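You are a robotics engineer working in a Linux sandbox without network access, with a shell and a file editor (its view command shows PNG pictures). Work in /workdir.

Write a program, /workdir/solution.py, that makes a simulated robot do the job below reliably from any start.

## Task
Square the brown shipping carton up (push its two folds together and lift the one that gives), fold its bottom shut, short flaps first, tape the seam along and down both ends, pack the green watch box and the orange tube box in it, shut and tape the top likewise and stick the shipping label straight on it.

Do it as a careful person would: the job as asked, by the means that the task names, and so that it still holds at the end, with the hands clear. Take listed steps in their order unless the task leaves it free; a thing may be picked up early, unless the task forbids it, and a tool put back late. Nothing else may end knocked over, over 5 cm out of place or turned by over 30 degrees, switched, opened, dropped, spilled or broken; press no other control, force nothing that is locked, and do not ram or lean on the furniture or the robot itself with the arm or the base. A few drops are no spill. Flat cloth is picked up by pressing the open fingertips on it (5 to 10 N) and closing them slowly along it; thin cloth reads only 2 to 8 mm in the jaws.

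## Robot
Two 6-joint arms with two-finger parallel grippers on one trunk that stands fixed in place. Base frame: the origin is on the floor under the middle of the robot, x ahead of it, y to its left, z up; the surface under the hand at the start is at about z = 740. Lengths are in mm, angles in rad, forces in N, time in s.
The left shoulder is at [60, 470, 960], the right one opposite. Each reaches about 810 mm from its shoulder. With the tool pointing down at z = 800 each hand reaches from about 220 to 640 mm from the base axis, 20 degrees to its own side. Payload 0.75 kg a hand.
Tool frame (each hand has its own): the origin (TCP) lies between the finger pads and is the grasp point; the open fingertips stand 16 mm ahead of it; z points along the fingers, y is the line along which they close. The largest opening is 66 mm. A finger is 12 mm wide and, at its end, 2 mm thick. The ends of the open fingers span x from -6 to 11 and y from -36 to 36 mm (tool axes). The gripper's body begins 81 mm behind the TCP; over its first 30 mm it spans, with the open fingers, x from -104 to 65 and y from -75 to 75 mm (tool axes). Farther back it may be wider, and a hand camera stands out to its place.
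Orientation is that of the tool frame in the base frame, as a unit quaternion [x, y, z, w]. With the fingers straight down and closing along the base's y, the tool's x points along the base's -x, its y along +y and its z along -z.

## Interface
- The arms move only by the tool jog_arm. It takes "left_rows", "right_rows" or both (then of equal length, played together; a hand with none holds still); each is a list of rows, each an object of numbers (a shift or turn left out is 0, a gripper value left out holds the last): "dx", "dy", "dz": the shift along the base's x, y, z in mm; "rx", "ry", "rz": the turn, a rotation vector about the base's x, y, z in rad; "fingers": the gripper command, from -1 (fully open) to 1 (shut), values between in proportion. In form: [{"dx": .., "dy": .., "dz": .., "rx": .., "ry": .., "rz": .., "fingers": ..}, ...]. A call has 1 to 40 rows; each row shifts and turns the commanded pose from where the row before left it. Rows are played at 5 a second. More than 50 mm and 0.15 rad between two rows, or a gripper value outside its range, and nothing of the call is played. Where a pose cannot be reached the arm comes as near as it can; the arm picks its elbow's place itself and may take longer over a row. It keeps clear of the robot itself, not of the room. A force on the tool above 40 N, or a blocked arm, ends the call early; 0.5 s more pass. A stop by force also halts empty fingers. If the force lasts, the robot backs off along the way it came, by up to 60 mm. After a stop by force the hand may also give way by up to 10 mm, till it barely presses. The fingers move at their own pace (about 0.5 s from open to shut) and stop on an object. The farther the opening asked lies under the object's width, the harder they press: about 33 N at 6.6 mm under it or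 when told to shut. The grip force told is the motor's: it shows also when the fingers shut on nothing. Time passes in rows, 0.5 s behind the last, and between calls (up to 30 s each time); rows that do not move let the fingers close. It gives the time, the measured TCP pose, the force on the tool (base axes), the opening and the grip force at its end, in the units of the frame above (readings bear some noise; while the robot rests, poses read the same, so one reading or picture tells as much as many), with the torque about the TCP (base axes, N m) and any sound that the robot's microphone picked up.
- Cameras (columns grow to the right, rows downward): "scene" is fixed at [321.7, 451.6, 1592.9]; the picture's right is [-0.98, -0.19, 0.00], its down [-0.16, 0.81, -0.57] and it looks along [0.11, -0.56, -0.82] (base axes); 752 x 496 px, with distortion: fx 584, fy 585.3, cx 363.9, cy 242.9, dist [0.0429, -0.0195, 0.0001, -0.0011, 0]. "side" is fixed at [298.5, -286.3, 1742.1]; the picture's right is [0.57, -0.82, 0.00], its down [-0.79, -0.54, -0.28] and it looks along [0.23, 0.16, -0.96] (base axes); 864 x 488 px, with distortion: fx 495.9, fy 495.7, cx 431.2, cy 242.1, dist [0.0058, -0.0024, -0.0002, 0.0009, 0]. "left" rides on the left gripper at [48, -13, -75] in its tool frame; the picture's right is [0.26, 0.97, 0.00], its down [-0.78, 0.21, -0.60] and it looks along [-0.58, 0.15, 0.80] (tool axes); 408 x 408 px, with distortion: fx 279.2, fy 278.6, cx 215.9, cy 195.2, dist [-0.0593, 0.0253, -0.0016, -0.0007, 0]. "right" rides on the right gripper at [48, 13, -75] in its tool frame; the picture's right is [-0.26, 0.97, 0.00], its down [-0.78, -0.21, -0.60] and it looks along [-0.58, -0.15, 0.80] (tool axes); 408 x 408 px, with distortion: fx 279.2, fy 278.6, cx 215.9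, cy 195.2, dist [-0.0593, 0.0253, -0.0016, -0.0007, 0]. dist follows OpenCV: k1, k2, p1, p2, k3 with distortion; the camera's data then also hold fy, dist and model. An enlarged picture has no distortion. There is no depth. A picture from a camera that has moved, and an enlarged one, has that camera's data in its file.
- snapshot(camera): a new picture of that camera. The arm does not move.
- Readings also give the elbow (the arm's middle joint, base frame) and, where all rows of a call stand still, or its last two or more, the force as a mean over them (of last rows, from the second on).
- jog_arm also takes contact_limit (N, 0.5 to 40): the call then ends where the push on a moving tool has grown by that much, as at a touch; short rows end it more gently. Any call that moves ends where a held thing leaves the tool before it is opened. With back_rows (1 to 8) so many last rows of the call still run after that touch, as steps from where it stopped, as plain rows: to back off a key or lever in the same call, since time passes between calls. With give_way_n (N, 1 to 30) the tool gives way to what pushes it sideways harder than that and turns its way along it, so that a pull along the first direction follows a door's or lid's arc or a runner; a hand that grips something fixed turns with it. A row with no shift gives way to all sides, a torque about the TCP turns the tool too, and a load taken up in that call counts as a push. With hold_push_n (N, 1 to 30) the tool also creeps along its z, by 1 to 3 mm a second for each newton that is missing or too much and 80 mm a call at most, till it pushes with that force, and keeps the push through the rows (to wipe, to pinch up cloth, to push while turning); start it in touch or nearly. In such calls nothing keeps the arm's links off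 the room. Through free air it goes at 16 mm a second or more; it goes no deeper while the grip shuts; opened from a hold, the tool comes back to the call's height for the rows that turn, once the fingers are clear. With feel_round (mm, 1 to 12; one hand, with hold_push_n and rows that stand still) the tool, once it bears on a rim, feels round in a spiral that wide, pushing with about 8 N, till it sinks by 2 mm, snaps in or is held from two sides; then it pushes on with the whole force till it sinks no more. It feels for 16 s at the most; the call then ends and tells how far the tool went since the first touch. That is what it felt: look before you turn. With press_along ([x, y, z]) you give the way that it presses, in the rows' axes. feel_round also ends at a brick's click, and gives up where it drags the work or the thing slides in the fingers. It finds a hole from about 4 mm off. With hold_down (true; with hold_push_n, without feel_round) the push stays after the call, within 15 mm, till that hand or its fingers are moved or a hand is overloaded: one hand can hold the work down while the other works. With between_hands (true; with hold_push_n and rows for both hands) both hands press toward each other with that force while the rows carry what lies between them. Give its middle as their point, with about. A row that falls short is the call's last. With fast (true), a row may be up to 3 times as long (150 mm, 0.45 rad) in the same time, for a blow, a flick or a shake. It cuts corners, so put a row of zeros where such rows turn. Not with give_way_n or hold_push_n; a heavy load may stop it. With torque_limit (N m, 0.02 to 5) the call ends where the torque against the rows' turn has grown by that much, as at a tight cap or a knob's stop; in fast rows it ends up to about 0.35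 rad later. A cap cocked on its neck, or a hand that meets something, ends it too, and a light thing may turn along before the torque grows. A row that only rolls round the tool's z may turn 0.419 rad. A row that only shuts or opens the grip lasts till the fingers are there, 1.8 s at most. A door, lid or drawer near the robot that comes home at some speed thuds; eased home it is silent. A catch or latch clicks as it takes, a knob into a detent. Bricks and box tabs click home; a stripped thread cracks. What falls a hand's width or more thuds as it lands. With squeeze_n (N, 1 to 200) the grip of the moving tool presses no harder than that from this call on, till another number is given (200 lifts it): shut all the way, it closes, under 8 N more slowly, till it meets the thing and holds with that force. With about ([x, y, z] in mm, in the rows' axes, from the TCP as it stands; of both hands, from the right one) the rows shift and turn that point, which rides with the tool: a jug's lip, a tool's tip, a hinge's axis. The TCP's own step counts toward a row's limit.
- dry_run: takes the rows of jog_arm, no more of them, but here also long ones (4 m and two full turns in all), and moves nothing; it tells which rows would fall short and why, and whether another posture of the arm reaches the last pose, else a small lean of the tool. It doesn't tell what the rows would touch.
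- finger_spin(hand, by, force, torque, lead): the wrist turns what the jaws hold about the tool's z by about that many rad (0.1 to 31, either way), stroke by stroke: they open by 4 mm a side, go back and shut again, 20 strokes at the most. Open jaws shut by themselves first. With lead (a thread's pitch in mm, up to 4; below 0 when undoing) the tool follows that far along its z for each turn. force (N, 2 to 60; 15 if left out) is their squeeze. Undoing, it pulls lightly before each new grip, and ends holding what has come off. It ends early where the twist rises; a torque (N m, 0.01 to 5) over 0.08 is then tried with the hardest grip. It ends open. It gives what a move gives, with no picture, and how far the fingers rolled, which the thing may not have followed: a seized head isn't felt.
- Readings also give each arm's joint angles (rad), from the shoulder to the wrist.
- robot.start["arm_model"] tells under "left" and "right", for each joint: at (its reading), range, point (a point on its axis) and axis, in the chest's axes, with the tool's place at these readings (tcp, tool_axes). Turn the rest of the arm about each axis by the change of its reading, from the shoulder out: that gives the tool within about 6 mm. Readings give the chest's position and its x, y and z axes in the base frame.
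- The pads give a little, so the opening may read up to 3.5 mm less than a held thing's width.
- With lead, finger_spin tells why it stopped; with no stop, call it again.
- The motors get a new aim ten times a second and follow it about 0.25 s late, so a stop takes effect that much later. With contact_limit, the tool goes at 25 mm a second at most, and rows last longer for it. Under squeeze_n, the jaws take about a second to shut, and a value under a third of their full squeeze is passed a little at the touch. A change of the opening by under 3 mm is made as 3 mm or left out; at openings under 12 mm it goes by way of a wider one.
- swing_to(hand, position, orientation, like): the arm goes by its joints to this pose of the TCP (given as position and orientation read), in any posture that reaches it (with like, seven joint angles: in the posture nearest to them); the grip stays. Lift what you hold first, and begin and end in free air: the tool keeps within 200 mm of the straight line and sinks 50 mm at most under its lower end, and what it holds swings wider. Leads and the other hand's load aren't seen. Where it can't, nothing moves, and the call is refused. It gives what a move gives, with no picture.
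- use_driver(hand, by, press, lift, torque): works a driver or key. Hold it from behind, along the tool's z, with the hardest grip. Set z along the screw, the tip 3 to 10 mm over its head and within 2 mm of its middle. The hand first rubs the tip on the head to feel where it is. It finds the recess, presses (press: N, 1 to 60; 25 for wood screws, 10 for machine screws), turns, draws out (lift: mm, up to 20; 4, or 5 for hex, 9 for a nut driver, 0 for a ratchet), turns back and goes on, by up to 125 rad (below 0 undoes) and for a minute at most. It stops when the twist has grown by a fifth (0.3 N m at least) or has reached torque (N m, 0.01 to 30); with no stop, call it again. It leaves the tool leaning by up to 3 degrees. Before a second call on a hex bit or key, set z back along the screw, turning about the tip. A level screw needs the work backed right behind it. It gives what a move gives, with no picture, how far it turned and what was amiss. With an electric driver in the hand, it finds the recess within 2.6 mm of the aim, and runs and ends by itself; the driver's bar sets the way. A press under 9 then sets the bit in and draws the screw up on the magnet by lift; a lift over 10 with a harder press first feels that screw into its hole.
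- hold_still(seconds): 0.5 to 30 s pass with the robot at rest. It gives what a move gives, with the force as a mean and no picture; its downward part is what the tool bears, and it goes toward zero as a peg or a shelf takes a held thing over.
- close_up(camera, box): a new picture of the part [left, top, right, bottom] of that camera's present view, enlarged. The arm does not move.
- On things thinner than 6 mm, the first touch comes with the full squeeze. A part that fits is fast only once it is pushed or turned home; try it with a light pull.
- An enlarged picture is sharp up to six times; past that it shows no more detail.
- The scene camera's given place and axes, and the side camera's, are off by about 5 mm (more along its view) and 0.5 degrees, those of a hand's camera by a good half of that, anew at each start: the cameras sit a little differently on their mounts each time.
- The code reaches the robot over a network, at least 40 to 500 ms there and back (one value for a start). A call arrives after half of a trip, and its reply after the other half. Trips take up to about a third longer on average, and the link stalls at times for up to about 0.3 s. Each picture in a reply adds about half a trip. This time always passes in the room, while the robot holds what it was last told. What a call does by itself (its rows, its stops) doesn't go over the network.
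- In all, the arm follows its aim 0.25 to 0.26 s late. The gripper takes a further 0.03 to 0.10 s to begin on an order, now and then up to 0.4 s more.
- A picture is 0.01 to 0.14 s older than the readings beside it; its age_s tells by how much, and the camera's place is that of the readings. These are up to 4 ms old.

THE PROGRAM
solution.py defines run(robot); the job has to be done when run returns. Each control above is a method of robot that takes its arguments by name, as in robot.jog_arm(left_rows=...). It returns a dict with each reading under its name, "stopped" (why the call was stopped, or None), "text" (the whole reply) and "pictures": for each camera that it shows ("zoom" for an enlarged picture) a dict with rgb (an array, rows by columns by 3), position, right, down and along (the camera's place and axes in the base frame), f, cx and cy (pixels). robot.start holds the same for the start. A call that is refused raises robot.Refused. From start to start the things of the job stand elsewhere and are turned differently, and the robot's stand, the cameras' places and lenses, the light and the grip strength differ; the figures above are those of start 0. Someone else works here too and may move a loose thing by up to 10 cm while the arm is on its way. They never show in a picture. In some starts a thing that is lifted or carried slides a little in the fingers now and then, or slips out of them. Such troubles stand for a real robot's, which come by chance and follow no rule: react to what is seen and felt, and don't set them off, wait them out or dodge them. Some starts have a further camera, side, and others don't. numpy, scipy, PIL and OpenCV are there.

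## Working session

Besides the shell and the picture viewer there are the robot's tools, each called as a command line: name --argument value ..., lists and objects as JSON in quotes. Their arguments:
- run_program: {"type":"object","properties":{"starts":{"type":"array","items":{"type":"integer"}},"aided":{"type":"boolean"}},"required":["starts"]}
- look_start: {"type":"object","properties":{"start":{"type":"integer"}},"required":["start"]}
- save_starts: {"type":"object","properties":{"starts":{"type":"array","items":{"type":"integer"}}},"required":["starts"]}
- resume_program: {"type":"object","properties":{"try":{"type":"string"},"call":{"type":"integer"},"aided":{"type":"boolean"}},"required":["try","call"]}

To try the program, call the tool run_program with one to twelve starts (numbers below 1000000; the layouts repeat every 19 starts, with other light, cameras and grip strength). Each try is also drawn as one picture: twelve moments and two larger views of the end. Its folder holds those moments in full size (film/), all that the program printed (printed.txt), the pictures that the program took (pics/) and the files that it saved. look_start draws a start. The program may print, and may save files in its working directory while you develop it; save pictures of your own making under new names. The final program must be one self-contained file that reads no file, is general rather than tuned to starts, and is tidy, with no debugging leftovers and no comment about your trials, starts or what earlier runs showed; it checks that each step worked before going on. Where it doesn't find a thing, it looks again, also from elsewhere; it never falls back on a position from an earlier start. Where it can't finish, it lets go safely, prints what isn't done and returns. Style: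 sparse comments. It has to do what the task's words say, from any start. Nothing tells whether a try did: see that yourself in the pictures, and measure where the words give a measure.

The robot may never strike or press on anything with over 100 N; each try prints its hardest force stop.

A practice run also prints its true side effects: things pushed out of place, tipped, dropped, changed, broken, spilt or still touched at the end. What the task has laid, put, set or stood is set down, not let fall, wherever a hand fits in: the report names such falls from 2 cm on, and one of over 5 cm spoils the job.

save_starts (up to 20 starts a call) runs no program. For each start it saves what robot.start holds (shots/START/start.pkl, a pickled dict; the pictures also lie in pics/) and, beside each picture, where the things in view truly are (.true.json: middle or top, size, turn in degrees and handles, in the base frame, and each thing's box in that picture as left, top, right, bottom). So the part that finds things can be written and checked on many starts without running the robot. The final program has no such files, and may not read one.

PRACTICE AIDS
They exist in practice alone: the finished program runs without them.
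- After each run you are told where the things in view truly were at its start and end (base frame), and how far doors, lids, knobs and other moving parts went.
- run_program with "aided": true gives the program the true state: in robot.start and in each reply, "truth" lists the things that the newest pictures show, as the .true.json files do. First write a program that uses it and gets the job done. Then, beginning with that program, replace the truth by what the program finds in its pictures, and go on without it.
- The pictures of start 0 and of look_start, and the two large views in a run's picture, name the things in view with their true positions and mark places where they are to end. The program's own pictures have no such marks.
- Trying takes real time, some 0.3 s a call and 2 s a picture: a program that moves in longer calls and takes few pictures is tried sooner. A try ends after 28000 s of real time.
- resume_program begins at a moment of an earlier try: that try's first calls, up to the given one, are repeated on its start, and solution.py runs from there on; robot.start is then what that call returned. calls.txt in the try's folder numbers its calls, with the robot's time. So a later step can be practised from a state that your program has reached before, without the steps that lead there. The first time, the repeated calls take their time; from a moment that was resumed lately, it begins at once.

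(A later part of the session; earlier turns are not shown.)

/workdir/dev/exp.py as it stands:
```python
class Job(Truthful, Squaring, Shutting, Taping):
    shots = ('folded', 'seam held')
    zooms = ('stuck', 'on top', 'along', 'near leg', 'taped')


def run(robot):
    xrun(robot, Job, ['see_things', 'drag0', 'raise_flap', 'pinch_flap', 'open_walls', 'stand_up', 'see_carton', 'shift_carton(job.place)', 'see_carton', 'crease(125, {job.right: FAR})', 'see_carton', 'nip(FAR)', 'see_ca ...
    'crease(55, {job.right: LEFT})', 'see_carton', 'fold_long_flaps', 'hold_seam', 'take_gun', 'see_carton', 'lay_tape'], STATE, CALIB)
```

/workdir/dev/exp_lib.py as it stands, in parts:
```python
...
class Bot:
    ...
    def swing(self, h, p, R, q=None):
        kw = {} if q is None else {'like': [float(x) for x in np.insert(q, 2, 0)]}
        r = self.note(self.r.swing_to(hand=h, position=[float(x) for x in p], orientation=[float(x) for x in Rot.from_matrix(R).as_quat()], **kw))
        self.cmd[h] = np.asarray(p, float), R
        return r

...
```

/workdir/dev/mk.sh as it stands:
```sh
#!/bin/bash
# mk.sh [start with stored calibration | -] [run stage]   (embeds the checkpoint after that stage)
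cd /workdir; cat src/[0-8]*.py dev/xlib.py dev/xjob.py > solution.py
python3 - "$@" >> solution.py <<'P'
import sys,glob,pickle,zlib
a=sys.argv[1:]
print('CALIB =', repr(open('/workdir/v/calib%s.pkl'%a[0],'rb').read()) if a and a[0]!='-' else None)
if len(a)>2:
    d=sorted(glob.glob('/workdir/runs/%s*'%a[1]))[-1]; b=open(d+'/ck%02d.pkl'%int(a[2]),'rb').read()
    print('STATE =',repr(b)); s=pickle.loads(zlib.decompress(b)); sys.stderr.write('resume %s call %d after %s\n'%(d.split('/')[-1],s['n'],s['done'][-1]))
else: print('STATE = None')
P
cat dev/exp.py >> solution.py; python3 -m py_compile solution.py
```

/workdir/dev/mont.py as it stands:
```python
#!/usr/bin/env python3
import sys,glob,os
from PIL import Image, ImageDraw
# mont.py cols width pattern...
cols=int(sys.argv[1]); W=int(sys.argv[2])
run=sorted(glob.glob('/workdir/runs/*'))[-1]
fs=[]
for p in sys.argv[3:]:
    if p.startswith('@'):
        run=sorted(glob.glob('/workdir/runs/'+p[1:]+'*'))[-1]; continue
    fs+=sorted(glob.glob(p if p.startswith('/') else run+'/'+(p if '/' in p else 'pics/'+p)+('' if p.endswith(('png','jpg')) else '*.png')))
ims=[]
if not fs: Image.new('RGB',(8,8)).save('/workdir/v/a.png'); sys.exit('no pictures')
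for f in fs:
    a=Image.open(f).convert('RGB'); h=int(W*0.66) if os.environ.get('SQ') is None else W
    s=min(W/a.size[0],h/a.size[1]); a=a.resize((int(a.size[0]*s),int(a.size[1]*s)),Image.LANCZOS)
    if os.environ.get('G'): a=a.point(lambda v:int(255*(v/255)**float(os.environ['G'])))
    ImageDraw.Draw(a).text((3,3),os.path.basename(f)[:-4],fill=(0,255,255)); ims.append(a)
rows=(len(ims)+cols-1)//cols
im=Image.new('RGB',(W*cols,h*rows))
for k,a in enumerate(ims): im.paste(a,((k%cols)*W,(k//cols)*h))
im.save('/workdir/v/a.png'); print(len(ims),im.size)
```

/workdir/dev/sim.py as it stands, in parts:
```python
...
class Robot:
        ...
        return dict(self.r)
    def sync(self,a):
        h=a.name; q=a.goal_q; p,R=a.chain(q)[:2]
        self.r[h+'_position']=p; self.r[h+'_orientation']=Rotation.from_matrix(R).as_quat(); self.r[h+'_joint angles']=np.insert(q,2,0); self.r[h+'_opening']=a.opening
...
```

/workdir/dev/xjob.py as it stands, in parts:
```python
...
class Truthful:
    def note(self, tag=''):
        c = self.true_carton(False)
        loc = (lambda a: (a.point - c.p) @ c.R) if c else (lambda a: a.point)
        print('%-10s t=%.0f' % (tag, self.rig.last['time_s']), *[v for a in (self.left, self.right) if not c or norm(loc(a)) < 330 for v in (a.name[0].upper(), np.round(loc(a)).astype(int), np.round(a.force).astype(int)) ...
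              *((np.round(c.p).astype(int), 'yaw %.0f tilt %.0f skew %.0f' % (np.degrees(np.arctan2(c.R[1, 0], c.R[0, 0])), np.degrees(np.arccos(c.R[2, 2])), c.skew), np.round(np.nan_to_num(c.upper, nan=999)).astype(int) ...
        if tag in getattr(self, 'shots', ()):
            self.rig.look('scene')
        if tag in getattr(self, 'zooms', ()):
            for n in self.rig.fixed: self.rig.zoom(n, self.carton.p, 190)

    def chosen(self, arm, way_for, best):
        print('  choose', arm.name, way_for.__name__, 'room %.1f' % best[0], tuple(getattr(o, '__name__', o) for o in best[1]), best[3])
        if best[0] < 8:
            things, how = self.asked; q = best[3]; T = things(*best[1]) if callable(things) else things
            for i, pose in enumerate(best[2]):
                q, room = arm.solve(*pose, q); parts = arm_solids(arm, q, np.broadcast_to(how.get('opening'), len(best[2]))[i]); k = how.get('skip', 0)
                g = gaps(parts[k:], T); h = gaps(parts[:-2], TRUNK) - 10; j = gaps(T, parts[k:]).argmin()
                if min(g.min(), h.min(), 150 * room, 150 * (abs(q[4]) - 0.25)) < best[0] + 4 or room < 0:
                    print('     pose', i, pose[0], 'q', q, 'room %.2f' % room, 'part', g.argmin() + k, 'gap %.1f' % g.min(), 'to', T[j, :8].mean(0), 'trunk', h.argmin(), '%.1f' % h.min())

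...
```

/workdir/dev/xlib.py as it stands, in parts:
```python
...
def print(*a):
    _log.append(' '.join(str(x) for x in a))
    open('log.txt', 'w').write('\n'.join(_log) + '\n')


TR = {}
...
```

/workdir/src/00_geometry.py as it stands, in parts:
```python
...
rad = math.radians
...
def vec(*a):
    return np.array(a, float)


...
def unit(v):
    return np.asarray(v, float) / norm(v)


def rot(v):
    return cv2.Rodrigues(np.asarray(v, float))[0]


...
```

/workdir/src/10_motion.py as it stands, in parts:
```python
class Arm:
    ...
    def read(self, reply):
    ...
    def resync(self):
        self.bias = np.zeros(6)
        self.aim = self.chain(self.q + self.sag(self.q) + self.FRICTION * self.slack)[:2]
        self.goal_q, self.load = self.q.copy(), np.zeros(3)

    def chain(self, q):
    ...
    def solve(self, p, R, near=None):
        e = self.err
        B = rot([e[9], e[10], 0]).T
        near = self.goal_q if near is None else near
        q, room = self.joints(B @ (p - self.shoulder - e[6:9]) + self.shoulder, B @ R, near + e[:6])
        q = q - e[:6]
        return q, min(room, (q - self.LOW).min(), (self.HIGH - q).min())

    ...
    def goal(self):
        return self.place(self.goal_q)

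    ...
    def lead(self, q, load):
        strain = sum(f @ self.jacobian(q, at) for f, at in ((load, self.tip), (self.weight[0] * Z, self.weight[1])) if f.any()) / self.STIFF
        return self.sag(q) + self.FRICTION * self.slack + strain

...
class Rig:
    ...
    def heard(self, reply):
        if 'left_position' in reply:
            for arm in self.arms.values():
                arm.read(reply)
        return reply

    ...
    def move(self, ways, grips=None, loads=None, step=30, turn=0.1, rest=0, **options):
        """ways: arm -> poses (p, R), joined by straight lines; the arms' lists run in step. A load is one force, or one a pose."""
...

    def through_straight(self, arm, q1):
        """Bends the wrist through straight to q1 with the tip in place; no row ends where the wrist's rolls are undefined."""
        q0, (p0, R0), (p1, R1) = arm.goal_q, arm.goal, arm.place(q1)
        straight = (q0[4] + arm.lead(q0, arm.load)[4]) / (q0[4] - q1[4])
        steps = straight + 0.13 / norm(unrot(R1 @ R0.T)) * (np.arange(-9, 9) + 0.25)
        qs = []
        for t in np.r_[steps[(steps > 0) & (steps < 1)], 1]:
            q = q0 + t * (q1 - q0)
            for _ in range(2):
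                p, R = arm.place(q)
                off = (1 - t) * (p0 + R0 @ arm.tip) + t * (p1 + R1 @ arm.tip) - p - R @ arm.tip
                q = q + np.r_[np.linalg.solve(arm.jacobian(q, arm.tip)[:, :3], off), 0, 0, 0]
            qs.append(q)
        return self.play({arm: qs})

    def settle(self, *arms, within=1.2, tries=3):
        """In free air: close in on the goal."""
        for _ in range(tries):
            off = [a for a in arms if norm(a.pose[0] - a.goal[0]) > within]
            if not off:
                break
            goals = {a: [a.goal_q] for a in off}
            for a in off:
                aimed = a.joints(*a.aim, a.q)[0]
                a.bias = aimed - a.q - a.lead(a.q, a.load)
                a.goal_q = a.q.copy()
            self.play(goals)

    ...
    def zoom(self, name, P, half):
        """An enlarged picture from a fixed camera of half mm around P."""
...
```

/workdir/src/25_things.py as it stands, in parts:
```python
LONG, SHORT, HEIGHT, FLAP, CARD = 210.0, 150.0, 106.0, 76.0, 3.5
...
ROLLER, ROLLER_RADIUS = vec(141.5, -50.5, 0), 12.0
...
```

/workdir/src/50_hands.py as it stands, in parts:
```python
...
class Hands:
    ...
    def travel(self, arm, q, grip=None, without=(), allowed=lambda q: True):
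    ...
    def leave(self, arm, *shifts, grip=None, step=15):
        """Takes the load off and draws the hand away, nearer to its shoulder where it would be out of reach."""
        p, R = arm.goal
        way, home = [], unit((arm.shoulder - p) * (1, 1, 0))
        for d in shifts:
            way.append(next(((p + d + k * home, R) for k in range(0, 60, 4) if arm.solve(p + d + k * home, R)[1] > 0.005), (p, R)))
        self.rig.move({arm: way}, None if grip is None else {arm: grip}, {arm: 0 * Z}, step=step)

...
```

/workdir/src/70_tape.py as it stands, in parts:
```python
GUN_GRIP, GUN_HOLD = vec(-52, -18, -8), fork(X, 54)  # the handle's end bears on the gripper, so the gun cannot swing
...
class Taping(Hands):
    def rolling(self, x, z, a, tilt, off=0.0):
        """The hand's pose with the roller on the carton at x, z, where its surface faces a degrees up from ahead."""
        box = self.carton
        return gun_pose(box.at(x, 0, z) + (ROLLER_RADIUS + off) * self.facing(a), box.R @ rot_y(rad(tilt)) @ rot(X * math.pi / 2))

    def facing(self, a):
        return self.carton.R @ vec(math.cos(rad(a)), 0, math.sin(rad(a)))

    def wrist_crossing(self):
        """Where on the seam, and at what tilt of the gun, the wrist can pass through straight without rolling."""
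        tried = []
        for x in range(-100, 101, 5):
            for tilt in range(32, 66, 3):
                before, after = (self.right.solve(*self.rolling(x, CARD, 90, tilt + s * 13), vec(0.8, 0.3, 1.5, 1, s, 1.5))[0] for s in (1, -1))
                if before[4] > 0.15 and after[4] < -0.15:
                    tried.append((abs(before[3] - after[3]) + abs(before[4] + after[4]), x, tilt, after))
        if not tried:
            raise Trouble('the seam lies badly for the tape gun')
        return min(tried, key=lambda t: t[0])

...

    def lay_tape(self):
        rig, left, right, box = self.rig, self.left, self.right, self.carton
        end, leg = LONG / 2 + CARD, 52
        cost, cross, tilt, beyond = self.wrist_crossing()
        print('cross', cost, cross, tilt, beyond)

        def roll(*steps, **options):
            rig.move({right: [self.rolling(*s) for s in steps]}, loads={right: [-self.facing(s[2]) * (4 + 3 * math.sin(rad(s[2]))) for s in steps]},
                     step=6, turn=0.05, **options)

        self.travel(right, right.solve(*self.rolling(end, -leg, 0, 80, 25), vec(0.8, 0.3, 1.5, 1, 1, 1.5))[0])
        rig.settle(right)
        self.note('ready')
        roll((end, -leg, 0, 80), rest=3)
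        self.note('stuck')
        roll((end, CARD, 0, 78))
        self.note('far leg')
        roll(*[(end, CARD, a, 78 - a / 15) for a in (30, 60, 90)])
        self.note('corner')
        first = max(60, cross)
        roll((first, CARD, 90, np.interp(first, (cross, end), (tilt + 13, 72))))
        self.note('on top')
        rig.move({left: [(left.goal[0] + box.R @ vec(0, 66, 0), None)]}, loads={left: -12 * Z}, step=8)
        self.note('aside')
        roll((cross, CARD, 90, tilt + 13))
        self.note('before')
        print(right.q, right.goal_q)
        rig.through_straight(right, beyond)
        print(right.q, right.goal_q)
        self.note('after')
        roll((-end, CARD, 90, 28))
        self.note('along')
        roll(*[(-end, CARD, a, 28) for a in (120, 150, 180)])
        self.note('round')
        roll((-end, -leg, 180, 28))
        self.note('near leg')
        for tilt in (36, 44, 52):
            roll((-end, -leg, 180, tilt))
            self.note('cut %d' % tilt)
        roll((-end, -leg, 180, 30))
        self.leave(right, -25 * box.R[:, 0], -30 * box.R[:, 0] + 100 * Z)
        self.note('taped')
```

View /workdir/v/a.png

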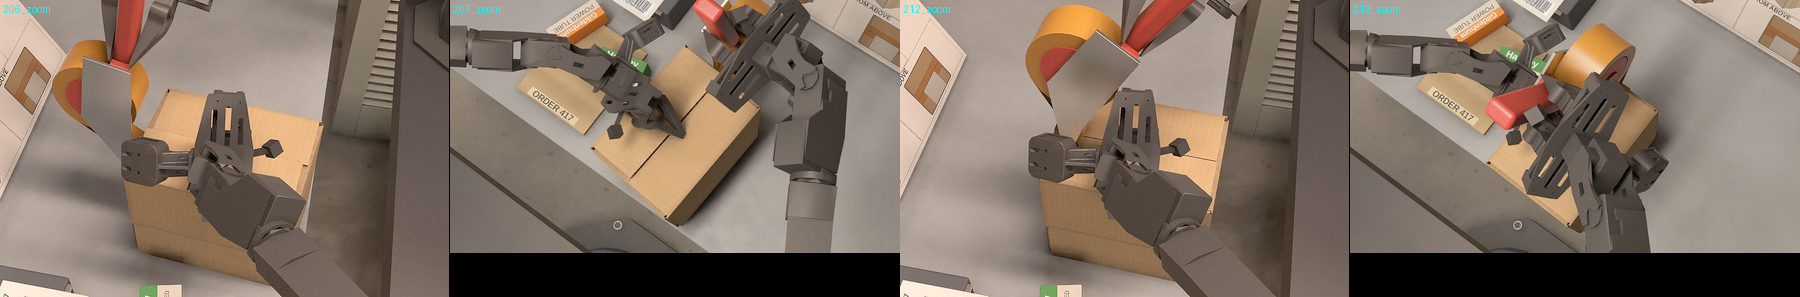

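```bash
cd /workdir && ls runs/043_start0/pics | grep png; tail -25 runs/043_start0/calls.txt | cut -c1-200
```

```text
146_scene.png
162_scene.png
184_scene.png
185_scene.png
188_scene.png
200_scene.png
206_zoom.png
207_zoom.png
212_zoom.png
213_zoom.png
156 254.7 s jog_arm
157 255.5 s jog_arm
158 256.4 s jog_arm
159 257.3 s jog_arm
160 258.8 s jog_arm
161 259.7 s jog_arm
162 261.8 s jog_arm
163 263.0 s jog_arm
164 265.4 s jog_arm
165 265.6 s snapshot
166 271.1 s jog_arm
167 272.0 s jog_arm
168 272.9 s jog_arm
169 273.8 s jog_arm
170 276.1 s jog_arm
171 276.3 s close_up
172 276.6 s close_up
173 279.4 s jog_arm
174 281.4 s jog_arm
175 285.4 s jog_arm
176 285.5 s close_up
177 285.8 s close_up
178 288.4 s jog_arm
179 290.1 s jog_arm
180 291.5 s jog_arm
```

```bash
cd /workdir
python3 - <<'E'
s=open('src/10_motion.py').read()
a=s.index('    def through_straight'); b=s.index('    def settle')
s=s[:a]+'''    def swing(self, arm, q):
        """Goes to q by the joints: the only way through the straight wrist."""
        arm.slack = np.clip(arm.slack + (q - arm.goal_q) / 0.002, -1, 1)
        aimed = q + arm.lead(q, arm.load) + arm.bias
        p, R = arm.chain(aimed)[:2]
        reply = self.heard(self.robot.swing_to(hand=arm.name, position=p.tolist(), orientation=Rotation.from_matrix(R).as_quat().tolist(),
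                                               like=np.insert(aimed, 2, 0).tolist()))
        arm.aim, arm.goal_q = (p, R), q
        if reply['stopped']:
            arm.resync()
        return reply['stopped']

'''+s[b:]
open('src/10_motion.py','w').write(s)
s=open('src/70_tape.py').read()
s=s.replace("rig.through_straight(right, beyond)","rig.swing(right, beyond)")
s=s.replace("tilt + s * 13","tilt + s * 8").replace("tilt + 13","tilt + 8").replace("before[4] > 0.15 and after[4] < -0.15","before[4] > 0.1 and after[4] < -0.1")
s=s.replace("""        rig.move({left: [(left.goal[0] + box.R @ vec(0, 66, 0), None)]}, loads={left: -12 * Z}, step=8)
""","""        p = left.goal[0]
        rig.move({left: [(p, None), (p + 15 * Z, None), (p + box.R @ vec(20, 64, 15), None), (p + box.R @ vec(20, 64, 0), None), (None, None)]},
                 loads={left: [0 * Z, 0 * Z, 0 * Z, 0 * Z, box.R @ vec(3, 0, -18)]}, step=8, rest=2)
""")
s=s.replace("first = max(60, cross)","first = max(70, cross)")
open('src/70_tape.py','w').write(s)
s=open('dev/sim.py').read()
s=s.replace("    def sync(","""    def swing_to(self,hand,position,orientation,like):
        self.r[hand+'_position']=position; self.r[hand+'_orientation']=orientation; self.r[hand+'_joint angles']=like; return dict(self.r)
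    def sync(""")
open('dev/sim.py','w').write(s)
s=open('dev/xjob.py').read()
s=s.replace("""            for n in self.rig.fixed: self.rig.zoom(n, self.carton.p, 190)""","""            for n in self.rig.fixed: self.rig.zoom(n, self.carton.p, 190)
            if len(self.right.held) and 'red tape gun' in TR:
                p, R = self.right.pose; G = R @ GUN_HOLD.T; t = TR['red tape gun']
                print('   gun off', (vec(*t['centre']) - p + G @ GUN_GRIP) @ G, (vec(*t['handles'][0]) - p - G @ (vec(-93.4, -17, 0) - GUN_GRIP)) @ G if 'handles' in t else '')""")
open('dev/xjob.py','w').write(s)
s=open('dev/exp.py').read()
s=s.replace("('stuck', 'on top', 'along', 'near leg', 'taped')","('aside', 'along', 'near leg', 'cut 52', 'taped')")
open('dev/exp.py','w').write(s)
E
dev/mk.sh 0 043 22 && python3 dev/sim.py 0 2>&1 | cut -c1-150 | grep "choose\|TROU\|cross\|Error\|^\[" | tail -22
```

```text
cross 0.10805334095233532 55 38 [ 1.08 -0.13  2.2   0.57 -0.26  1.41]
[ 0.9  -0.12  1.96  0.61  0.19  1.53] [ 0.9  -0.12  1.96  0.61  0.19  1.53]
[ 1.08 -0.15  2.2   0.58 -0.25  1.45] [ 1.08 -0.13  2.2   0.57 -0.26  1.41]resume 043_start0 call 165 after see_carton
```

resume_program --try "043_start0" --call 165 --aided true

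```text
start 0: the program ran to its end; ended at 317 s after 29 calls; force stops 0; side effects: post carton front bottom is still touched; post gun is still touched; picture: runs/044_start0/film.png
truly, at the start (base frame, mm): brown shipping carton middle [430.0, -148.0, 742.0], turned -90.0 degrees; green watch box middle [455.0, 100.0, 770.0], turned -77.0 degrees; brown shipping carton inside top [383.0, -148.0, 818.0], turned -90.0 degrees; orange tube box middle [483.0, 223.0, 768.0], turned 162.0 degrees; shipping label middle [604.0, 140.0, 815.0], turned -90.0 degrees; brown shipping carton left bottom flap middle [343.0, -118.0, 748.0], turned to 0.0 degrees (shut 90.0, open 0.0); brown shipping carton front bottom flap middle [339.0, -148.0, 742.0], turned to 0.0 degrees (shut 90.0, open 0.0); brown shipping carton left wall middle [430.0, -118.0, 748.0], turned to 2.0 degrees (shut 90.0, open 0.0); brown shipping carton back bottom flap middle [340.0, -298.0, 751.0], turned to 0.0 degrees (shut 90.0, open 0.0); order board middle [420.0, 170.0, 744.0], turned -90.0 degrees; brown shipping carton back wall middle [431.0, -298.0, 751.0], turned to 178.0 degrees (shut 90.0, open 0.0); brown shipping carton left top flap middle [517.0, -117.0, 748.0], turned to 0.0 degrees (shut 90.0, open 0.0); brown shipping carton front top flap middle [522.0, -147.0, 742.0], turned to 0.0 degrees (shut 90.0, open 0.0); brown shipping carton back top flap middle [523.0, -297.0, 751.0], turned to 0.0 degrees (shut 90.0, open 0.0)
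truly, at the end (base frame, mm): brown shipping carton middle [398.0, -10.0, 869.0], turned 177.0 degrees; green watch box middle [455.0, 100.0, 770.0], turned -77.0 degrees; brown shipping carton inside top [394.0, -86.0, 916.0], turned 177.0 degrees; orange tube box middle [483.0, 223.0, 768.0], turned 162.0 degrees; shipping label middle [604.0, 140.0, 815.0], turned -90.0 degrees; brown shipping carton front bottom flap middle [396.0, -48.0, 922.0], turned to 90.4 degrees (shut 90.0, open 0.0); brown shipping carton left bottom flap middle [464.0, -91.0, 918.0], turned to 91.0 degrees (shut 90.0, open 0.0); red tape gun middle [153.0, -71.0, 1078.0], turned -12.0 degrees; brown shipping carton back bottom flap middle [394.0, -125.0, 922.0], turned to 90.2 degrees (shut 90.0, open 0.0); brown shipping carton right bottom flap middle [327.0, -82.0, 917.0], turned to 91.6 degrees (shut 90.0, open 0.0); brown shipping carton left wall middle [502.0, -92.0, 869.0], turned to 90.7 degrees (shut 90.0, open 0.0); brown shipping carton back wall middle [392.0, -163.0, 869.0], turned to 89.3 degrees (shut 90.0, open 0.0); brown shipping carton right wall middle [289.0, -81.0, 869.0], turned to 90.7 degrees (shut 90.0, open 0.0); brown shipping carton front top flap middle [398.0, -10.0, 778.0], turned to 0.3 degrees (shut 90.0, open 0.0); brown shipping carton left top flap middle [502.0, -92.0, 782.0], turned to -0.0 degrees (shut 90.0, open 0.0); brown shipping carton back top flap middle [392.0, -162.0, 778.0], turned to 1.9 degrees (shut 90.0, open 0.0)
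truly, parts that move: brown shipping carton left bottom flap turns from 90 (shut) to 0 (open) degrees: 0 at the start, 0 to 91 on the way, 91 at the end; brown shipping carton front bottom flap turns from 90 (shut) to 0 (open) degrees: 0 at the start, -1.4 to 90.4 on the way, 90.4 at the end; brown shipping carton left wall turns from 90 (shut) to 0 (open) degrees: 2 at the start, 2 to 90.7 on the way, 90.7 at the end; brown shipping carton back bottom flap turns from 90 (shut) to 0 (open) degrees: 0 at the start, -40.7 to 90.4 on the way, 90.2 at the end; brown shipping carton back wall turns from 90 (shut) to 0 (open) degrees: 178 at the start, 89.3 to 178 on the way, 89.3 at the end; brown shipping carton left top flap turns from 90 (shut) to 0 (open) degrees: 0 at the start, 0 to 0 on the way, -0 at the end; brown shipping carton front top flap turns from 90 (shut) to 0 (open) degrees: 0 at the start, -2.7 to 2 on the way, 0.3 at the end; brown shipping carton back top flap turns from 90 (shut) to 0 (open) degrees: 0 at the start, -0.7 to 4.5 on the way, 1.9 at the end
```

```bash
cd /workdir && dev/lg | grep -v "  pose" | cut -c1-230; G=0.7 dev/mont.py 4 480 '*_zoom'
```

```text
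== 23 lay_tape t=266 calls 165
cross 0.10805334095233532 55 38 [ 1.08 -0.13  2.2   0.57 -0.26  1.41]
ready      t=274 L [  1 -16   2] [1 2 9] R [144   0 -58] [ 9  5 -4] op 21.8 [407 -84 922] yaw -5 tilt 0 skew 2 [90 87 92 90] [0 0 0 1]
stuck      t=276 L [  1 -16   2] [ 0  2 11] R [121  -1 -57] [10  2 -4] op 21.8 [407 -84 922] yaw -5 tilt 0 skew 2 [90 87 92 90] [0 0 0 1]
far leg    t=279 L [  1 -16   2] [ 0  1 10] R [120  -1  -7] [ 5  0 -7] op 21.8 [407 -84 922] yaw -5 tilt 0 skew 2 [90 87 92 90] [0 0 0 1]
  NOTE heard: rip
corner     t=281 L [  1 -16   2] [ 0  1 10] R [115  -7   1] [ 8  3 -1] op 21.8 [406 -84 922] yaw -5 tilt 0 skew 2 [90 87 92 90] [0 0 0 1]
on top     t=285 L [  6 -17   2] [-1  1 10] R [87 -1  9] [6 4 2] op 22.2 [395 -87 922] yaw -3 tilt 0 skew -1 [91 88 92 90] [0 0 0 1]
aside      t=289 L [28 44  2] [-4  2 14] R [83  1 10] [2 1 0] op 21.8 [395 -86 922] yaw -3 tilt 0 skew -1 [90 90 92 88] [0 0 0 1]
   gun off [-5.55 -0.44  0.14] [-4.94 -5.02 -0.83]
  NOTE heard: rip, rip
before     t=292 L [28 44  2] [-4  1 13] R [65  4  6] [3 3 0] op 21.8 [395 -86 922] yaw -3 tilt 0 skew -1 [90 90 92 90] [0 0 0 2]
[ 0.9  -0.11  1.98  0.73  0.17  1.42] [ 0.9  -0.12  1.96  0.61  0.19  1.53]
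[ 1.08 -0.13  2.2   0.57 -0.24  1.44] [ 1.08 -0.13  2.2   0.57 -0.26  1.41]
after      t=293 L [28 44  2] [-4  1 15] R [62  2  6] [ 2  4 -1] op 21.8 [395 -86 922] yaw -3 tilt 0 skew -1 [91 90 92 90] [0 0 0 2]
  NOTE heard: snap, rip
along      t=299 L [28 44  2] [-5  2 15] R [-99   4   7] [ 1 -3  1] op 21.8 [395 -86 922] yaw -3 tilt 0 skew -1 [91 90 92 90] [0 0 0 2]
   gun off [-5.28 -0.25  1.22] [-5.13 -4.06  1.7 ]
round      t=302 L [28 44  2] [-4  1 14] R [-96   1  10] [ 1  1 -2] op 21.8 [395 -86 922] yaw -3 tilt 0 skew -1 [91 90 92 90] [0 0 0 2]
  NOTE heard: rip
near leg   t=304 L [28 44  2] [-4  1 14] R [-88   9 -17] [0 3 7] op 24.1 [395 -86 922] yaw -3 tilt 0 skew -1 [91 90 92 90] [0 0 0 2]
   gun off [-8.44  6.57  2.4 ] [ -3.11 -10.03   0.83]
  NOTE heard: rip
cut 36     t=307 L [28 44  2] [-4  1 14] R [-85   8 -21] [-1  1  0] op 24.4 [395 -86 922] yaw -3 tilt 0 skew -1 [91 90 92 90] [0 0 0 2]
cut 44     t=308 L [28 44  2] [-4  1 14] R [-80   9 -19] [-2  1  2] op 24.4 [395 -86 922] yaw -3 tilt 0 skew -1 [91 90 92 90] [0 0 0 2]
  NOTE heard: rip
cut 52     t=310 L [28 44  2] [-2  0 14] R [-76   9 -17] [-2  2  4] op 24.4 [395 -86 922] yaw -3 tilt 0 skew -1 [91 90 92 90] [0 0 0 2]
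   gun off [-9.87  8.67  3.62] [-4.15 -9.99 -2.7 ]
  NOTE heard: rip
  NOTE heard: snap
taped      t=316 L [28 44  2] [-3  1 15] R [-141    9   45] [ 0  1 -7] op 22.2 [395 -86 922] yaw -3 tilt 0 skew -1 [91 90 92 90] [0 0 0 2]
   gun off [-2.23 -6.01  9.73] [-3.06  3.14  0.48]
10 (1920, 948)
```

View /workdir/v/a.png

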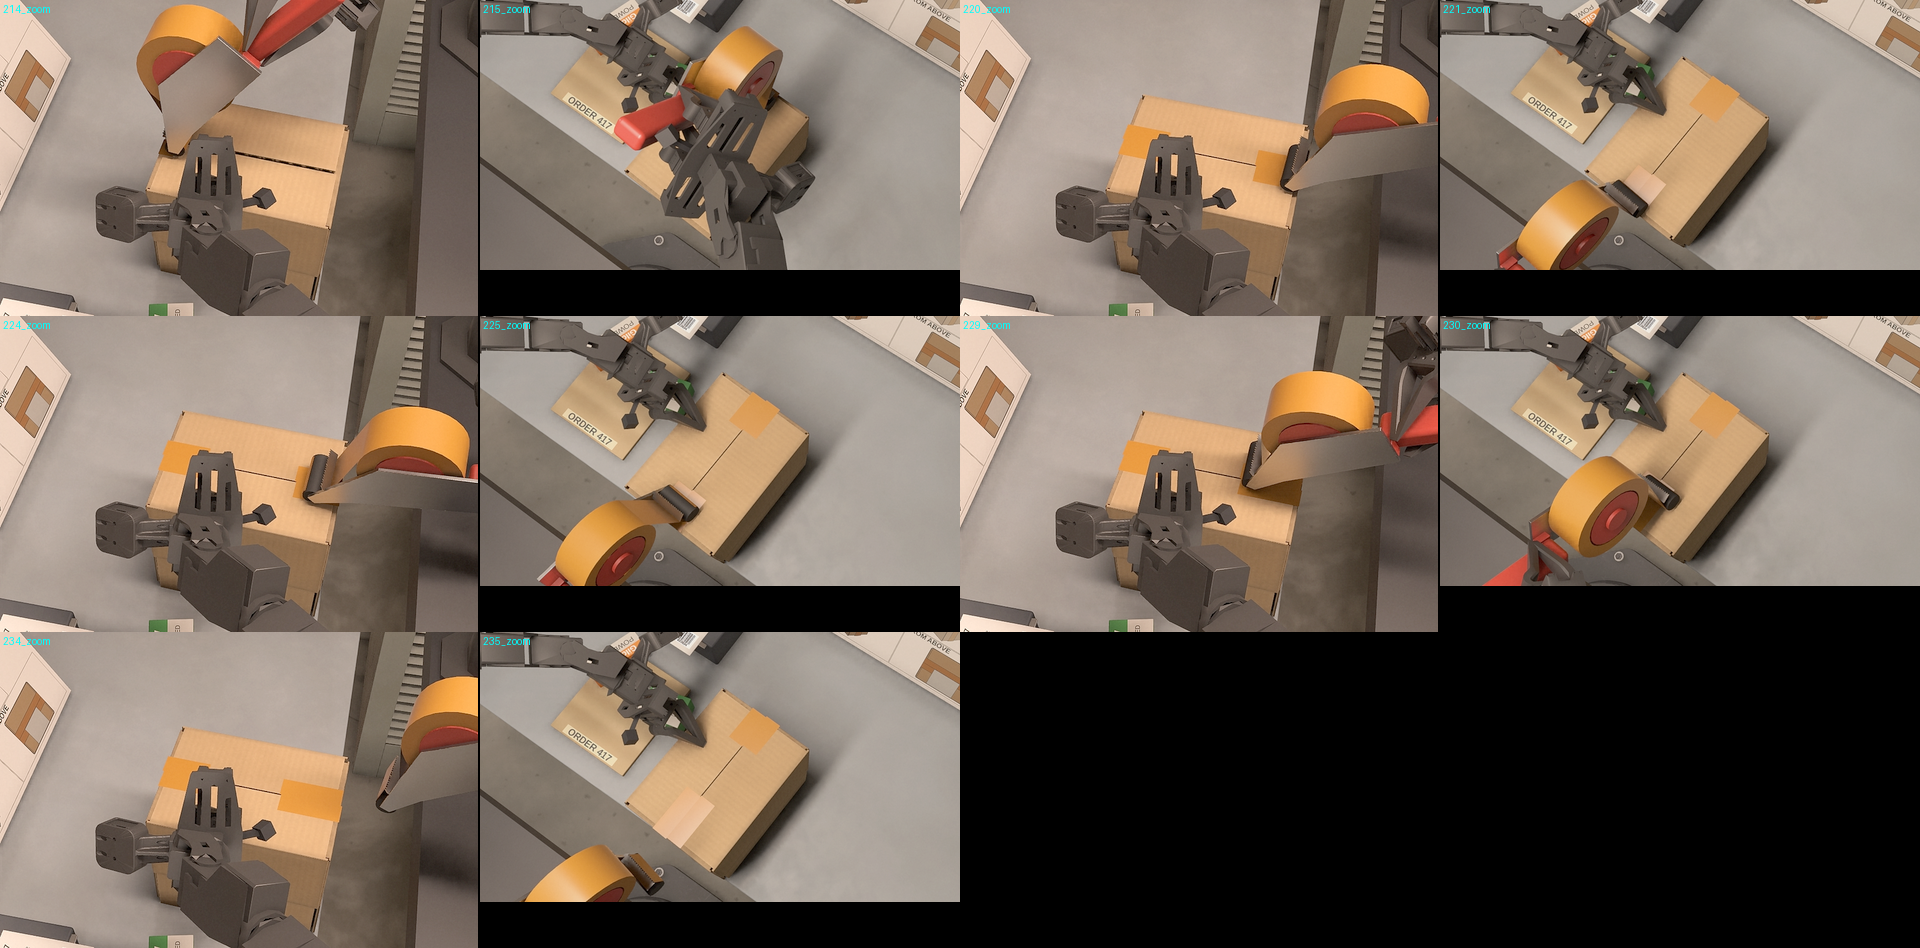

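```bash
cd /workdir
python3 - <<'E'
s=open('dev/xjob.py').read()
a=s.index("            if len(self.right.held) and"); b=s.index("    def chosen")
s=s[:a]+"""        if self.right.weight[0] and 'handles' in TR.get('red tape gun', {}) and c:
            p, R = self.right.pose; G = R @ GUN_HOLD.T; t = TR['red tape gun']; c0 = vec(*t['centre'])
            turn = np.cross(unit(G @ vec(-93.4, -17, 0)), unit(vec(*t['handles'][0]) - c0)); roller = c0 + rot(turn) @ G @ ROLLER
            print('      roller', np.round((roller - c.p) @ c.R).astype(int), 'off in gun', np.round((roller - p - G @ (ROLLER - GUN_GRIP)) @ G).astype(int), 'turn', np.round(np.degrees(turn @ G), 1), 'T', np.round(self.rig.last['right_torque'], 1))

"""+s[b:]
open('dev/xjob.py','w').write(s)
s=open('src/70_tape.py').read()
a=s.index('    def lay_tape')
s=s[:a]+'''    def lay_tape(self):
        rig, left, right, box = self.rig, self.left, self.right, self.carton
        end, leg = LONG / 2 + CARD, 52
        cost, cross, tilt, beyond = self.wrist_crossing()
        print('cross', cost, cross, tilt, beyond)

        def load(a):
            return -self.facing(a) * (7 + 3 * math.sin(rad(a))) + 2 * self.facing(a + 90)

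        def roll(*steps, **options):
            for s in steps:
                rig.move({right: [self.rolling(*s, -4)]}, loads={right: load(s[2])}, step=6, turn=0.05, **options)
                self.note('%d %d %d %d' % s)

        self.travel(right, right.solve(*self.rolling(end, -leg, 0, 80, 25), vec(0.8, 0.3, 1.5, 1, 1, 1.5))[0])
        rig.settle(right)
        rig.move({left: [(None, None)]}, loads={left: box.R @ vec(3, 0, -22)})
        self.note('ready')
        roll((end, -leg, 0, 80), rest=3)
        roll((end, -25, 0, 80), (end, CARD, 0, 78))
        roll(*[(end, CARD, a, 78 - a / 15) for a in (30, 60, 90)])
        first = max(70, cross)
        roll((first, CARD, 90, np.interp(first, (cross, end), (tilt + 8, 72))))
        p = left.goal[0]
        rig.move({left: [(p, None), (p + 15 * Z, None), (p + box.R @ vec(20, 64, 15), None), (p + box.R @ vec(20, 64, 0), None), (None, None)]},
                 loads={left: [0 * Z, 0 * Z, 0 * Z, 0 * Z, box.R @ vec(0, 0, -18)]}, step=8, rest=2)
        self.note('aside')
        roll((cross, CARD, 90, tilt + 8))
        rig.swing(right, right.solve(*self.rolling(cross, CARD, 90, tilt - 8, -4), beyond)[0])
        self.note('after')
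        roll(*[(x, CARD, 90, 28) for x in np.linspace(cross, -end, 5)[1:]])
        self.note('along')
        roll(*[(-end, CARD, a, 28) for a in (120, 150, 180)])
        self.note('round')
        roll((-end, -25, 180, 28), (-end, -leg, 180, 28))
        self.note('near leg')
        self.leave(right, -25 * box.R[:, 0], -30 * box.R[:, 0] + 100 * Z)
        self.note('taped')
'''
open('src/70_tape.py','w').write(s)
s=open('dev/exp.py').read()
s=s.replace("('aside', 'along', 'near leg', 'cut 52', 'taped')","('ready', 'along', 'near leg', 'taped')")
open('dev/exp.py','w').write(s)
E
dev/mk.sh 0 043 22 && python3 dev/sim.py 0 2>&1 | cut -c1-150 | grep "choose\|TROU\|cross\|Error\|^\[" | tail -22
```

```text
cross 0.10805334095233532 55 38 [ 1.08 -0.13  2.2   0.57 -0.26  1.41]resume 043_start0 call 165 after see_carton
```

resume_program --try "043_start0" --call 165 --aided true

```text
start 0: the program ran to its end; ended at 315 s after 33 calls; force stops 0; side effects: post carton front bottom is still touched; post gun is still touched; picture: runs/045_start0/film.png
truly, at the start (base frame, mm): brown shipping carton middle [430.0, -148.0, 742.0], turned -90.0 degrees; green watch box middle [455.0, 100.0, 770.0], turned -77.0 degrees; brown shipping carton inside top [383.0, -148.0, 818.0], turned -90.0 degrees; orange tube box middle [483.0, 223.0, 768.0], turned 162.0 degrees; shipping label middle [604.0, 140.0, 815.0], turned -90.0 degrees; brown shipping carton left bottom flap middle [343.0, -118.0, 748.0], turned to 0.0 degrees (shut 90.0, open 0.0); brown shipping carton front bottom flap middle [339.0, -148.0, 742.0], turned to 0.0 degrees (shut 90.0, open 0.0); brown shipping carton left wall middle [430.0, -118.0, 748.0], turned to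 2.0 degrees (shut 90.0, open 0.0); brown shipping carton back bottom flap middle [340.0, -298.0, 751.0], turned to 0.0 degrees (shut 90.0, open 0.0); order board middle [420.0, 170.0, 744.0], turned -90.0 degrees; brown shipping carton back wall middle [431.0, -298.0, 751.0], turned to 178.0 degrees (shut 90.0, open 0.0); brown shipping carton left top flap middle [517.0, -117.0, 748.0], turned to 0.0 degrees (shut 90.0, open 0.0); brown shipping carton front top flap middle [522.0, -147.0, 742.0], turned to 0.0 degrees (shut 90.0, open 0.0); brown shipping carton back top flap middle [523.0, -297.0, 751.0], turned to 0.0 degrees (shut 90.0, open 0.0)
truly, at the end (base frame, mm): brown shipping carton middle [409.0, -6.0, 869.0], turned 176.0 degrees; green watch box middle [455.0, 100.0, 770.0], turned -77.0 degrees; brown shipping carton inside top [403.0, -83.0, 916.0], turned 176.0 degrees; orange tube box middle [483.0, 223.0, 768.0], turned 162.0 degrees; shipping label middle [604.0, 140.0, 815.0], turned -90.0 degrees; brown shipping carton front bottom flap middle [406.0, -44.0, 922.0], turned to 90.4 degrees (shut 90.0, open 0.0); red tape gun middle [157.0, -68.0, 1077.0], turned -6.0 degrees; brown shipping carton left bottom flap middle [473.0, -89.0, 918.0], turned to 90.9 degrees (shut 90.0, open 0.0); brown shipping carton back bottom flap middle [403.0, -121.0, 922.0], turned to 90.3 degrees (shut 90.0, open 0.0); brown shipping carton right bottom flap middle [336.0, -77.0, 917.0], turned to 91.6 degrees (shut 90.0, open 0.0); brown shipping carton left wall middle [511.0, -91.0, 869.0], turned to 91.2 degrees (shut 90.0, open 0.0); brown shipping carton back wall middle [400.0, -159.0, 869.0], turned to 88.8 degrees (shut 90.0, open 0.0); brown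 shipping carton right wall middle [298.0, -75.0, 869.0], turned to 91.2 degrees (shut 90.0, open 0.0); brown shipping carton front top flap middle [409.0, -7.0, 778.0], turned to 1.1 degrees (shut 90.0, open 0.0); brown shipping carton left top flap middle [511.0, -91.0, 782.0], turned to -0.0 degrees (shut 90.0, open 0.0); brown shipping carton right top flap middle [298.0, -74.0, 782.0], turned to 0.0 degrees (shut 90.0, open 0.0)
truly, parts that move: brown shipping carton left bottom flap turns from 90 (shut) to 0 (open) degrees: 0 at the start, 0 to 91.2 on the way, 90.9 at the end; brown shipping carton front bottom flap turns from 90 (shut) to 0 (open) degrees: 0 at the start, 0 to 90.4 on the way, 90.4 at the end; brown shipping carton left wall turns from 90 (shut) to 0 (open) degrees: 2 at the start, 2 to 91.2 on the way, 91.2 at the end; brown shipping carton back bottom flap turns from 90 (shut) to 0 (open) degrees: 0 at the start, 0 to 90.4 on the way, 90.3 at the end; brown shipping carton back wall turns from 90 (shut) to 0 (open) degrees: 178 at the start, 88.8 to 178 on the way, 88.8 at the end; brown shipping carton left top flap turns from 90 (shut) to 0 (open) degrees: 0 at the start, 0 to 0 on the way, -0 at the end; brown shipping carton front top flap turns from 90 (shut) to 0 (open) degrees: 0 at the start, -0.3 to 1.1 on the way, 1.1 at the end; brown shipping carton back top flap turns from 90 (shut) to 0 (open) degrees: 0 at the start, 0 to 1.6 on the way, 1.6 at the end
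```

```bash
cd /workdir && dev/lg | grep -v "  pose" | cut -c1-130; G=0.7 dev/mont.py 4 480 '*_zoom'
```

```text
== 23 lay_tape t=266 calls 165
cross 0.10805334095233532 55 38 [ 1.08 -0.13  2.2   0.57 -0.26  1.41]
ready      t=275 L [  1 -16   2] [-4  3 15] R [144   0 -58] [ 7  4 -4] op 21.8 [407 -84 922] yaw -5 tilt 0 skew 2 [90 87 92 90] [0
      roller [142   3 -53] off in gun [-5 -1 -2] turn [-0.   0.1  0.4] T [-0.   0.1 -0.1]
  NOTE heard: rip
108 -52 0 80 t=278 L [  2 -17   2] [-5  4 14] R [109   5 -54] [13  3 -4] op 22.6 [406 -84 922] yaw -5 tilt 0 skew 2 [90 87 92 90] 
      roller [122   7 -50] off in gun [-2 13 -2] turn [-0.   0.1  4.8] T [-0.2 -0.8 -0. ]
  NOTE heard: rip
108 -25 0 80 t=279 L [  2 -17   2] [-3  2 14] R [109   3 -33] [ 6  2 -6] op 22.6 [406 -84 922] yaw -5 tilt 0 skew 2 [90 87 92 90] 
      roller [121   6 -29] off in gun [-1 13 -3] turn [-0.1  0.4  4.8] T [ 0.1 -0.8 -0.1]
  NOTE heard: rip
108 3 0 78 t=281 L [  2 -17   2] [-3  2 15] R [107   5  -3] [ 5  0 -5] op 22.6 [406 -84 922] yaw -5 tilt 0 skew 2 [90 87 92 90] [0
      roller [121  10   2] off in gun [-2 14 -4] turn [-0.2  1.   5.1] T [-0.  -0.7 -0.1]
108 3 30 76 t=282 L [  2 -17   2] [-2  3 15] R [102   6   1] [12  3 -1] op 22.9 [406 -84 922] yaw -5 tilt 0 skew 2 [90 87 92 90] [
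      roller [117  11   5] off in gun [-1 15 -6] turn [-0.2  1.2  5.5] T [ 0.1 -0.8 -0. ]
108 3 60 74 t=283 L [  1 -16   2] [-2  2 15] R [101   3   0] [11  3  0] op 22.9 [406 -84 922] yaw -5 tilt 0 skew 2 [90 87 92 90] [
      roller [117  10   5] off in gun [ 0 17 -7] turn [-0.3  1.8  5.8] T [ 0.1 -0.7  0.1]
108 3 90 72 t=284 L [  1 -16   2] [-2  2 14] R [105  -1  -3] [ 7  3 -1] op 22.9 [406 -84 922] yaw -5 tilt 0 skew 2 [90 87 92 90] [
      roller [121   6   2] off in gun [-1 17 -7] turn [-0.3  1.9  5.9] T [ 0.  -0.2  0. ]
  NOTE heard: rip, rip
70 3 90 53 t=288 L [  6 -16   2] [-4  3 13] R [77 -5  1] [7 2 3] op 23.7 [402 -84 922] yaw -5 tilt 0 skew -1 [91 87 92 90] [0 0 0 
      roller [100   2  17] off in gun [-1 28 -7] turn [-0.4  2.1  9. ] T [-0.1 -0.5  0. ]
  NOTE heard: rip
aside      t=293 L [19 43  2] [-1  0 14] R [61  5  0] [3 2 1] op 22.9 [402 -84 922] yaw -5 tilt 0 skew -1 [91 90 92 90] [0 0 0 2]
      roller [79  8 13] off in gun [-1 22 -3] turn [-0.2  1.   7.2] T [ 0.1 -0.4 -0. ]
  NOTE heard: rip
55 3 90 46 t=295 L [19 43  2] [-2  1 14] R [47  6 -3] [4 1 2] op 22.9 [402 -84 922] yaw -5 tilt 0 skew -1 [91 90 92 90] [0 0 0 2]
      roller [65  9 13] off in gun [-1 24 -4] turn [-0.2  1.1  7.5] T [-0.1 -0.4  0. ]
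after      t=296 L [19 43  2] [ 0  3 14] R [45  2 -6] [2 3 0] op 22.9 [402 -84 922] yaw -5 tilt 0 skew -1 [91 90 92 90] [0 0 0 2]
      roller [57  5 14] off in gun [-1 24 -3] turn [-0.2  1.2  7.4] T [-0.  -0.3 -0. ]
  NOTE heard: rip
14 3 90 28 t=298 L [19 43  2] [-2  1 13] R [ 5  4 -7] [3 4 1] op 22.9 [402 -84 922] yaw -5 tilt 0 skew -1 [91 90 92 90] [0 0 0 2]
      roller [16  7 14] off in gun [-1 23 -4] turn [-0.3  1.5  7.2] T [-0.  -0.5  0.1]
  NOTE heard: rip, rip
-26 3 90 28 t=300 L [19 43  2] [-2  1 13] R [-36   4  -7] [1 4 0] op 22.9 [402 -84 922] yaw -5 tilt 0 skew -1 [91 90 92 90] [0 0 0
      roller [-24   7  14] off in gun [ 0 24 -3] turn [-0.3  1.5  7.5] T [-0.  -0.4  0.1]
  NOTE heard: rip
-67 3 90 28 t=302 L [19 43  2] [-2  3 14] R [-78   3  -6] [2 2 0] op 22.9 [402 -84 922] yaw -5 tilt 0 skew -1 [91 90 92 90] [0 0 0
      roller [-66   6  15] off in gun [-1 24 -4] turn [-0.3  1.7  7.6] T [ 0.  -0.3  0.1]
  NOTE heard: rip
-108 3 90 28 t=305 L [19 43  2] [ 0  2 14] R [-118    1   -7] [ 0 -3  1] op 22.9 [402 -84 922] yaw -5 tilt 0 skew -1 [91 90 92 90]
      roller [-106    2   15] off in gun [-1 25 -2] turn [-0.2  1.1  7.8] T [-0.  -0.4  0.1]
along      t=305 L [19 43  2] [ 0  2 14] R [-118    1   -7] [ 0 -3  1] op 22.9 [402 -84 922] yaw -5 tilt 0 skew -1 [91 90 92 90] [
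      roller [-128   -4  -18] off in gun [ -3 -15   5] turn [ 0.1 -0.4 -2.2] T [-0.  -0.4  0.1]
-108 3 120 28 t=306 L [19 43  2] [-2  0 14] R [-121   -5  -18] [ 0 -2 -4] op 21.8 [402 -84 922] yaw -5 tilt 0 skew -1 [91 90 92 90
      roller [-120   -7  -15] off in gun [-1  4  2] turn [-0.1  0.4  1.6] T [0.1 0.4 0.2]
  NOTE heard: rip
-108 3 150 28 t=307 L [19 43  2] [-1  1 14] R [-120   -4  -14] [-3  1 -3] op 21.8 [402 -84 922] yaw -5 tilt 0 skew -1 [91 90 92 90
      roller [-121  -10  -14] off in gun [-2  0  5] turn [ 0.1 -0.4  0.8] T [0.1 1.  0.1]
-108 3 180 28 t=308 L [19 43  2] [-1  0 14] R [-117   -3   -8] [-6  0 -3] op 21.5 [403 -83 922] yaw -5 tilt 0 skew -1 [91 90 92 90
      roller [-122  -14  -11] off in gun [-3 -5 11] turn [ 0.4 -2.1 -0.4] T [ 0.1  1.2 -0.1]
round      t=308 L [19 43  2] [-1  0 14] R [-117   -3   -8] [-6  0 -3] op 21.5 [403 -83 922] yaw -5 tilt 0 skew -1 [91 90 92 90] [
      roller [-122  -14  -11] off in gun [-3 -5 11] turn [ 0.4 -2.1 -0.4] T [ 0.1  1.2 -0.1]
  NOTE heard: rip
-108 -25 180 28 t=310 L [19 43  2] [ 0  0 13] R [-116   -3  -31] [-6  1 -1] op 21.5 [404 -82 922] yaw -5 tilt 0 skew -1 [91 90 92 
      roller [-122  -13  -35] off in gun [-3 -6 10] turn [ 0.3 -1.7 -0.6] T [ 0.   1.2 -0. ]
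  NOTE heard: rip
-108 -52 180 28 t=311 L [19 43  2] [ 0  1 14] R [-117   -3  -57] [-6  0 -2] op 21.5 [404 -82 922] yaw -5 tilt 0 skew -1 [91 90 92 
      roller [-122  -14  -60] off in gun [-3 -4 11] turn [ 0.4 -2.  -0.3] T [ 0.   1.  -0.1]
near leg   t=311 L [19 43  2] [ 0  1 14] R [-117   -3  -57] [-6  0 -2] op 21.5 [404 -82 922] yaw -5 tilt 0 skew -1 [91 90 92 90] [
      roller [-122  -14  -60] off in gun [-3 -4 11] turn [ 0.4 -2.  -0.3] T [ 0.   1.  -0.1]
  NOTE heard: snap
taped      t=314 L [19 42  2] [-1  1 15] R [-145    1   44] [ 0  1 -7] op 21.5 [404 -82 922] yaw -5 tilt 0 skew -1 [91 90 92 90] [
      roller [-149  -10   42] off in gun [-3 -4 12] turn [ 0.4 -1.9 -0.5] T [0.1 0.2 0. ]
8 (1920, 632)
```

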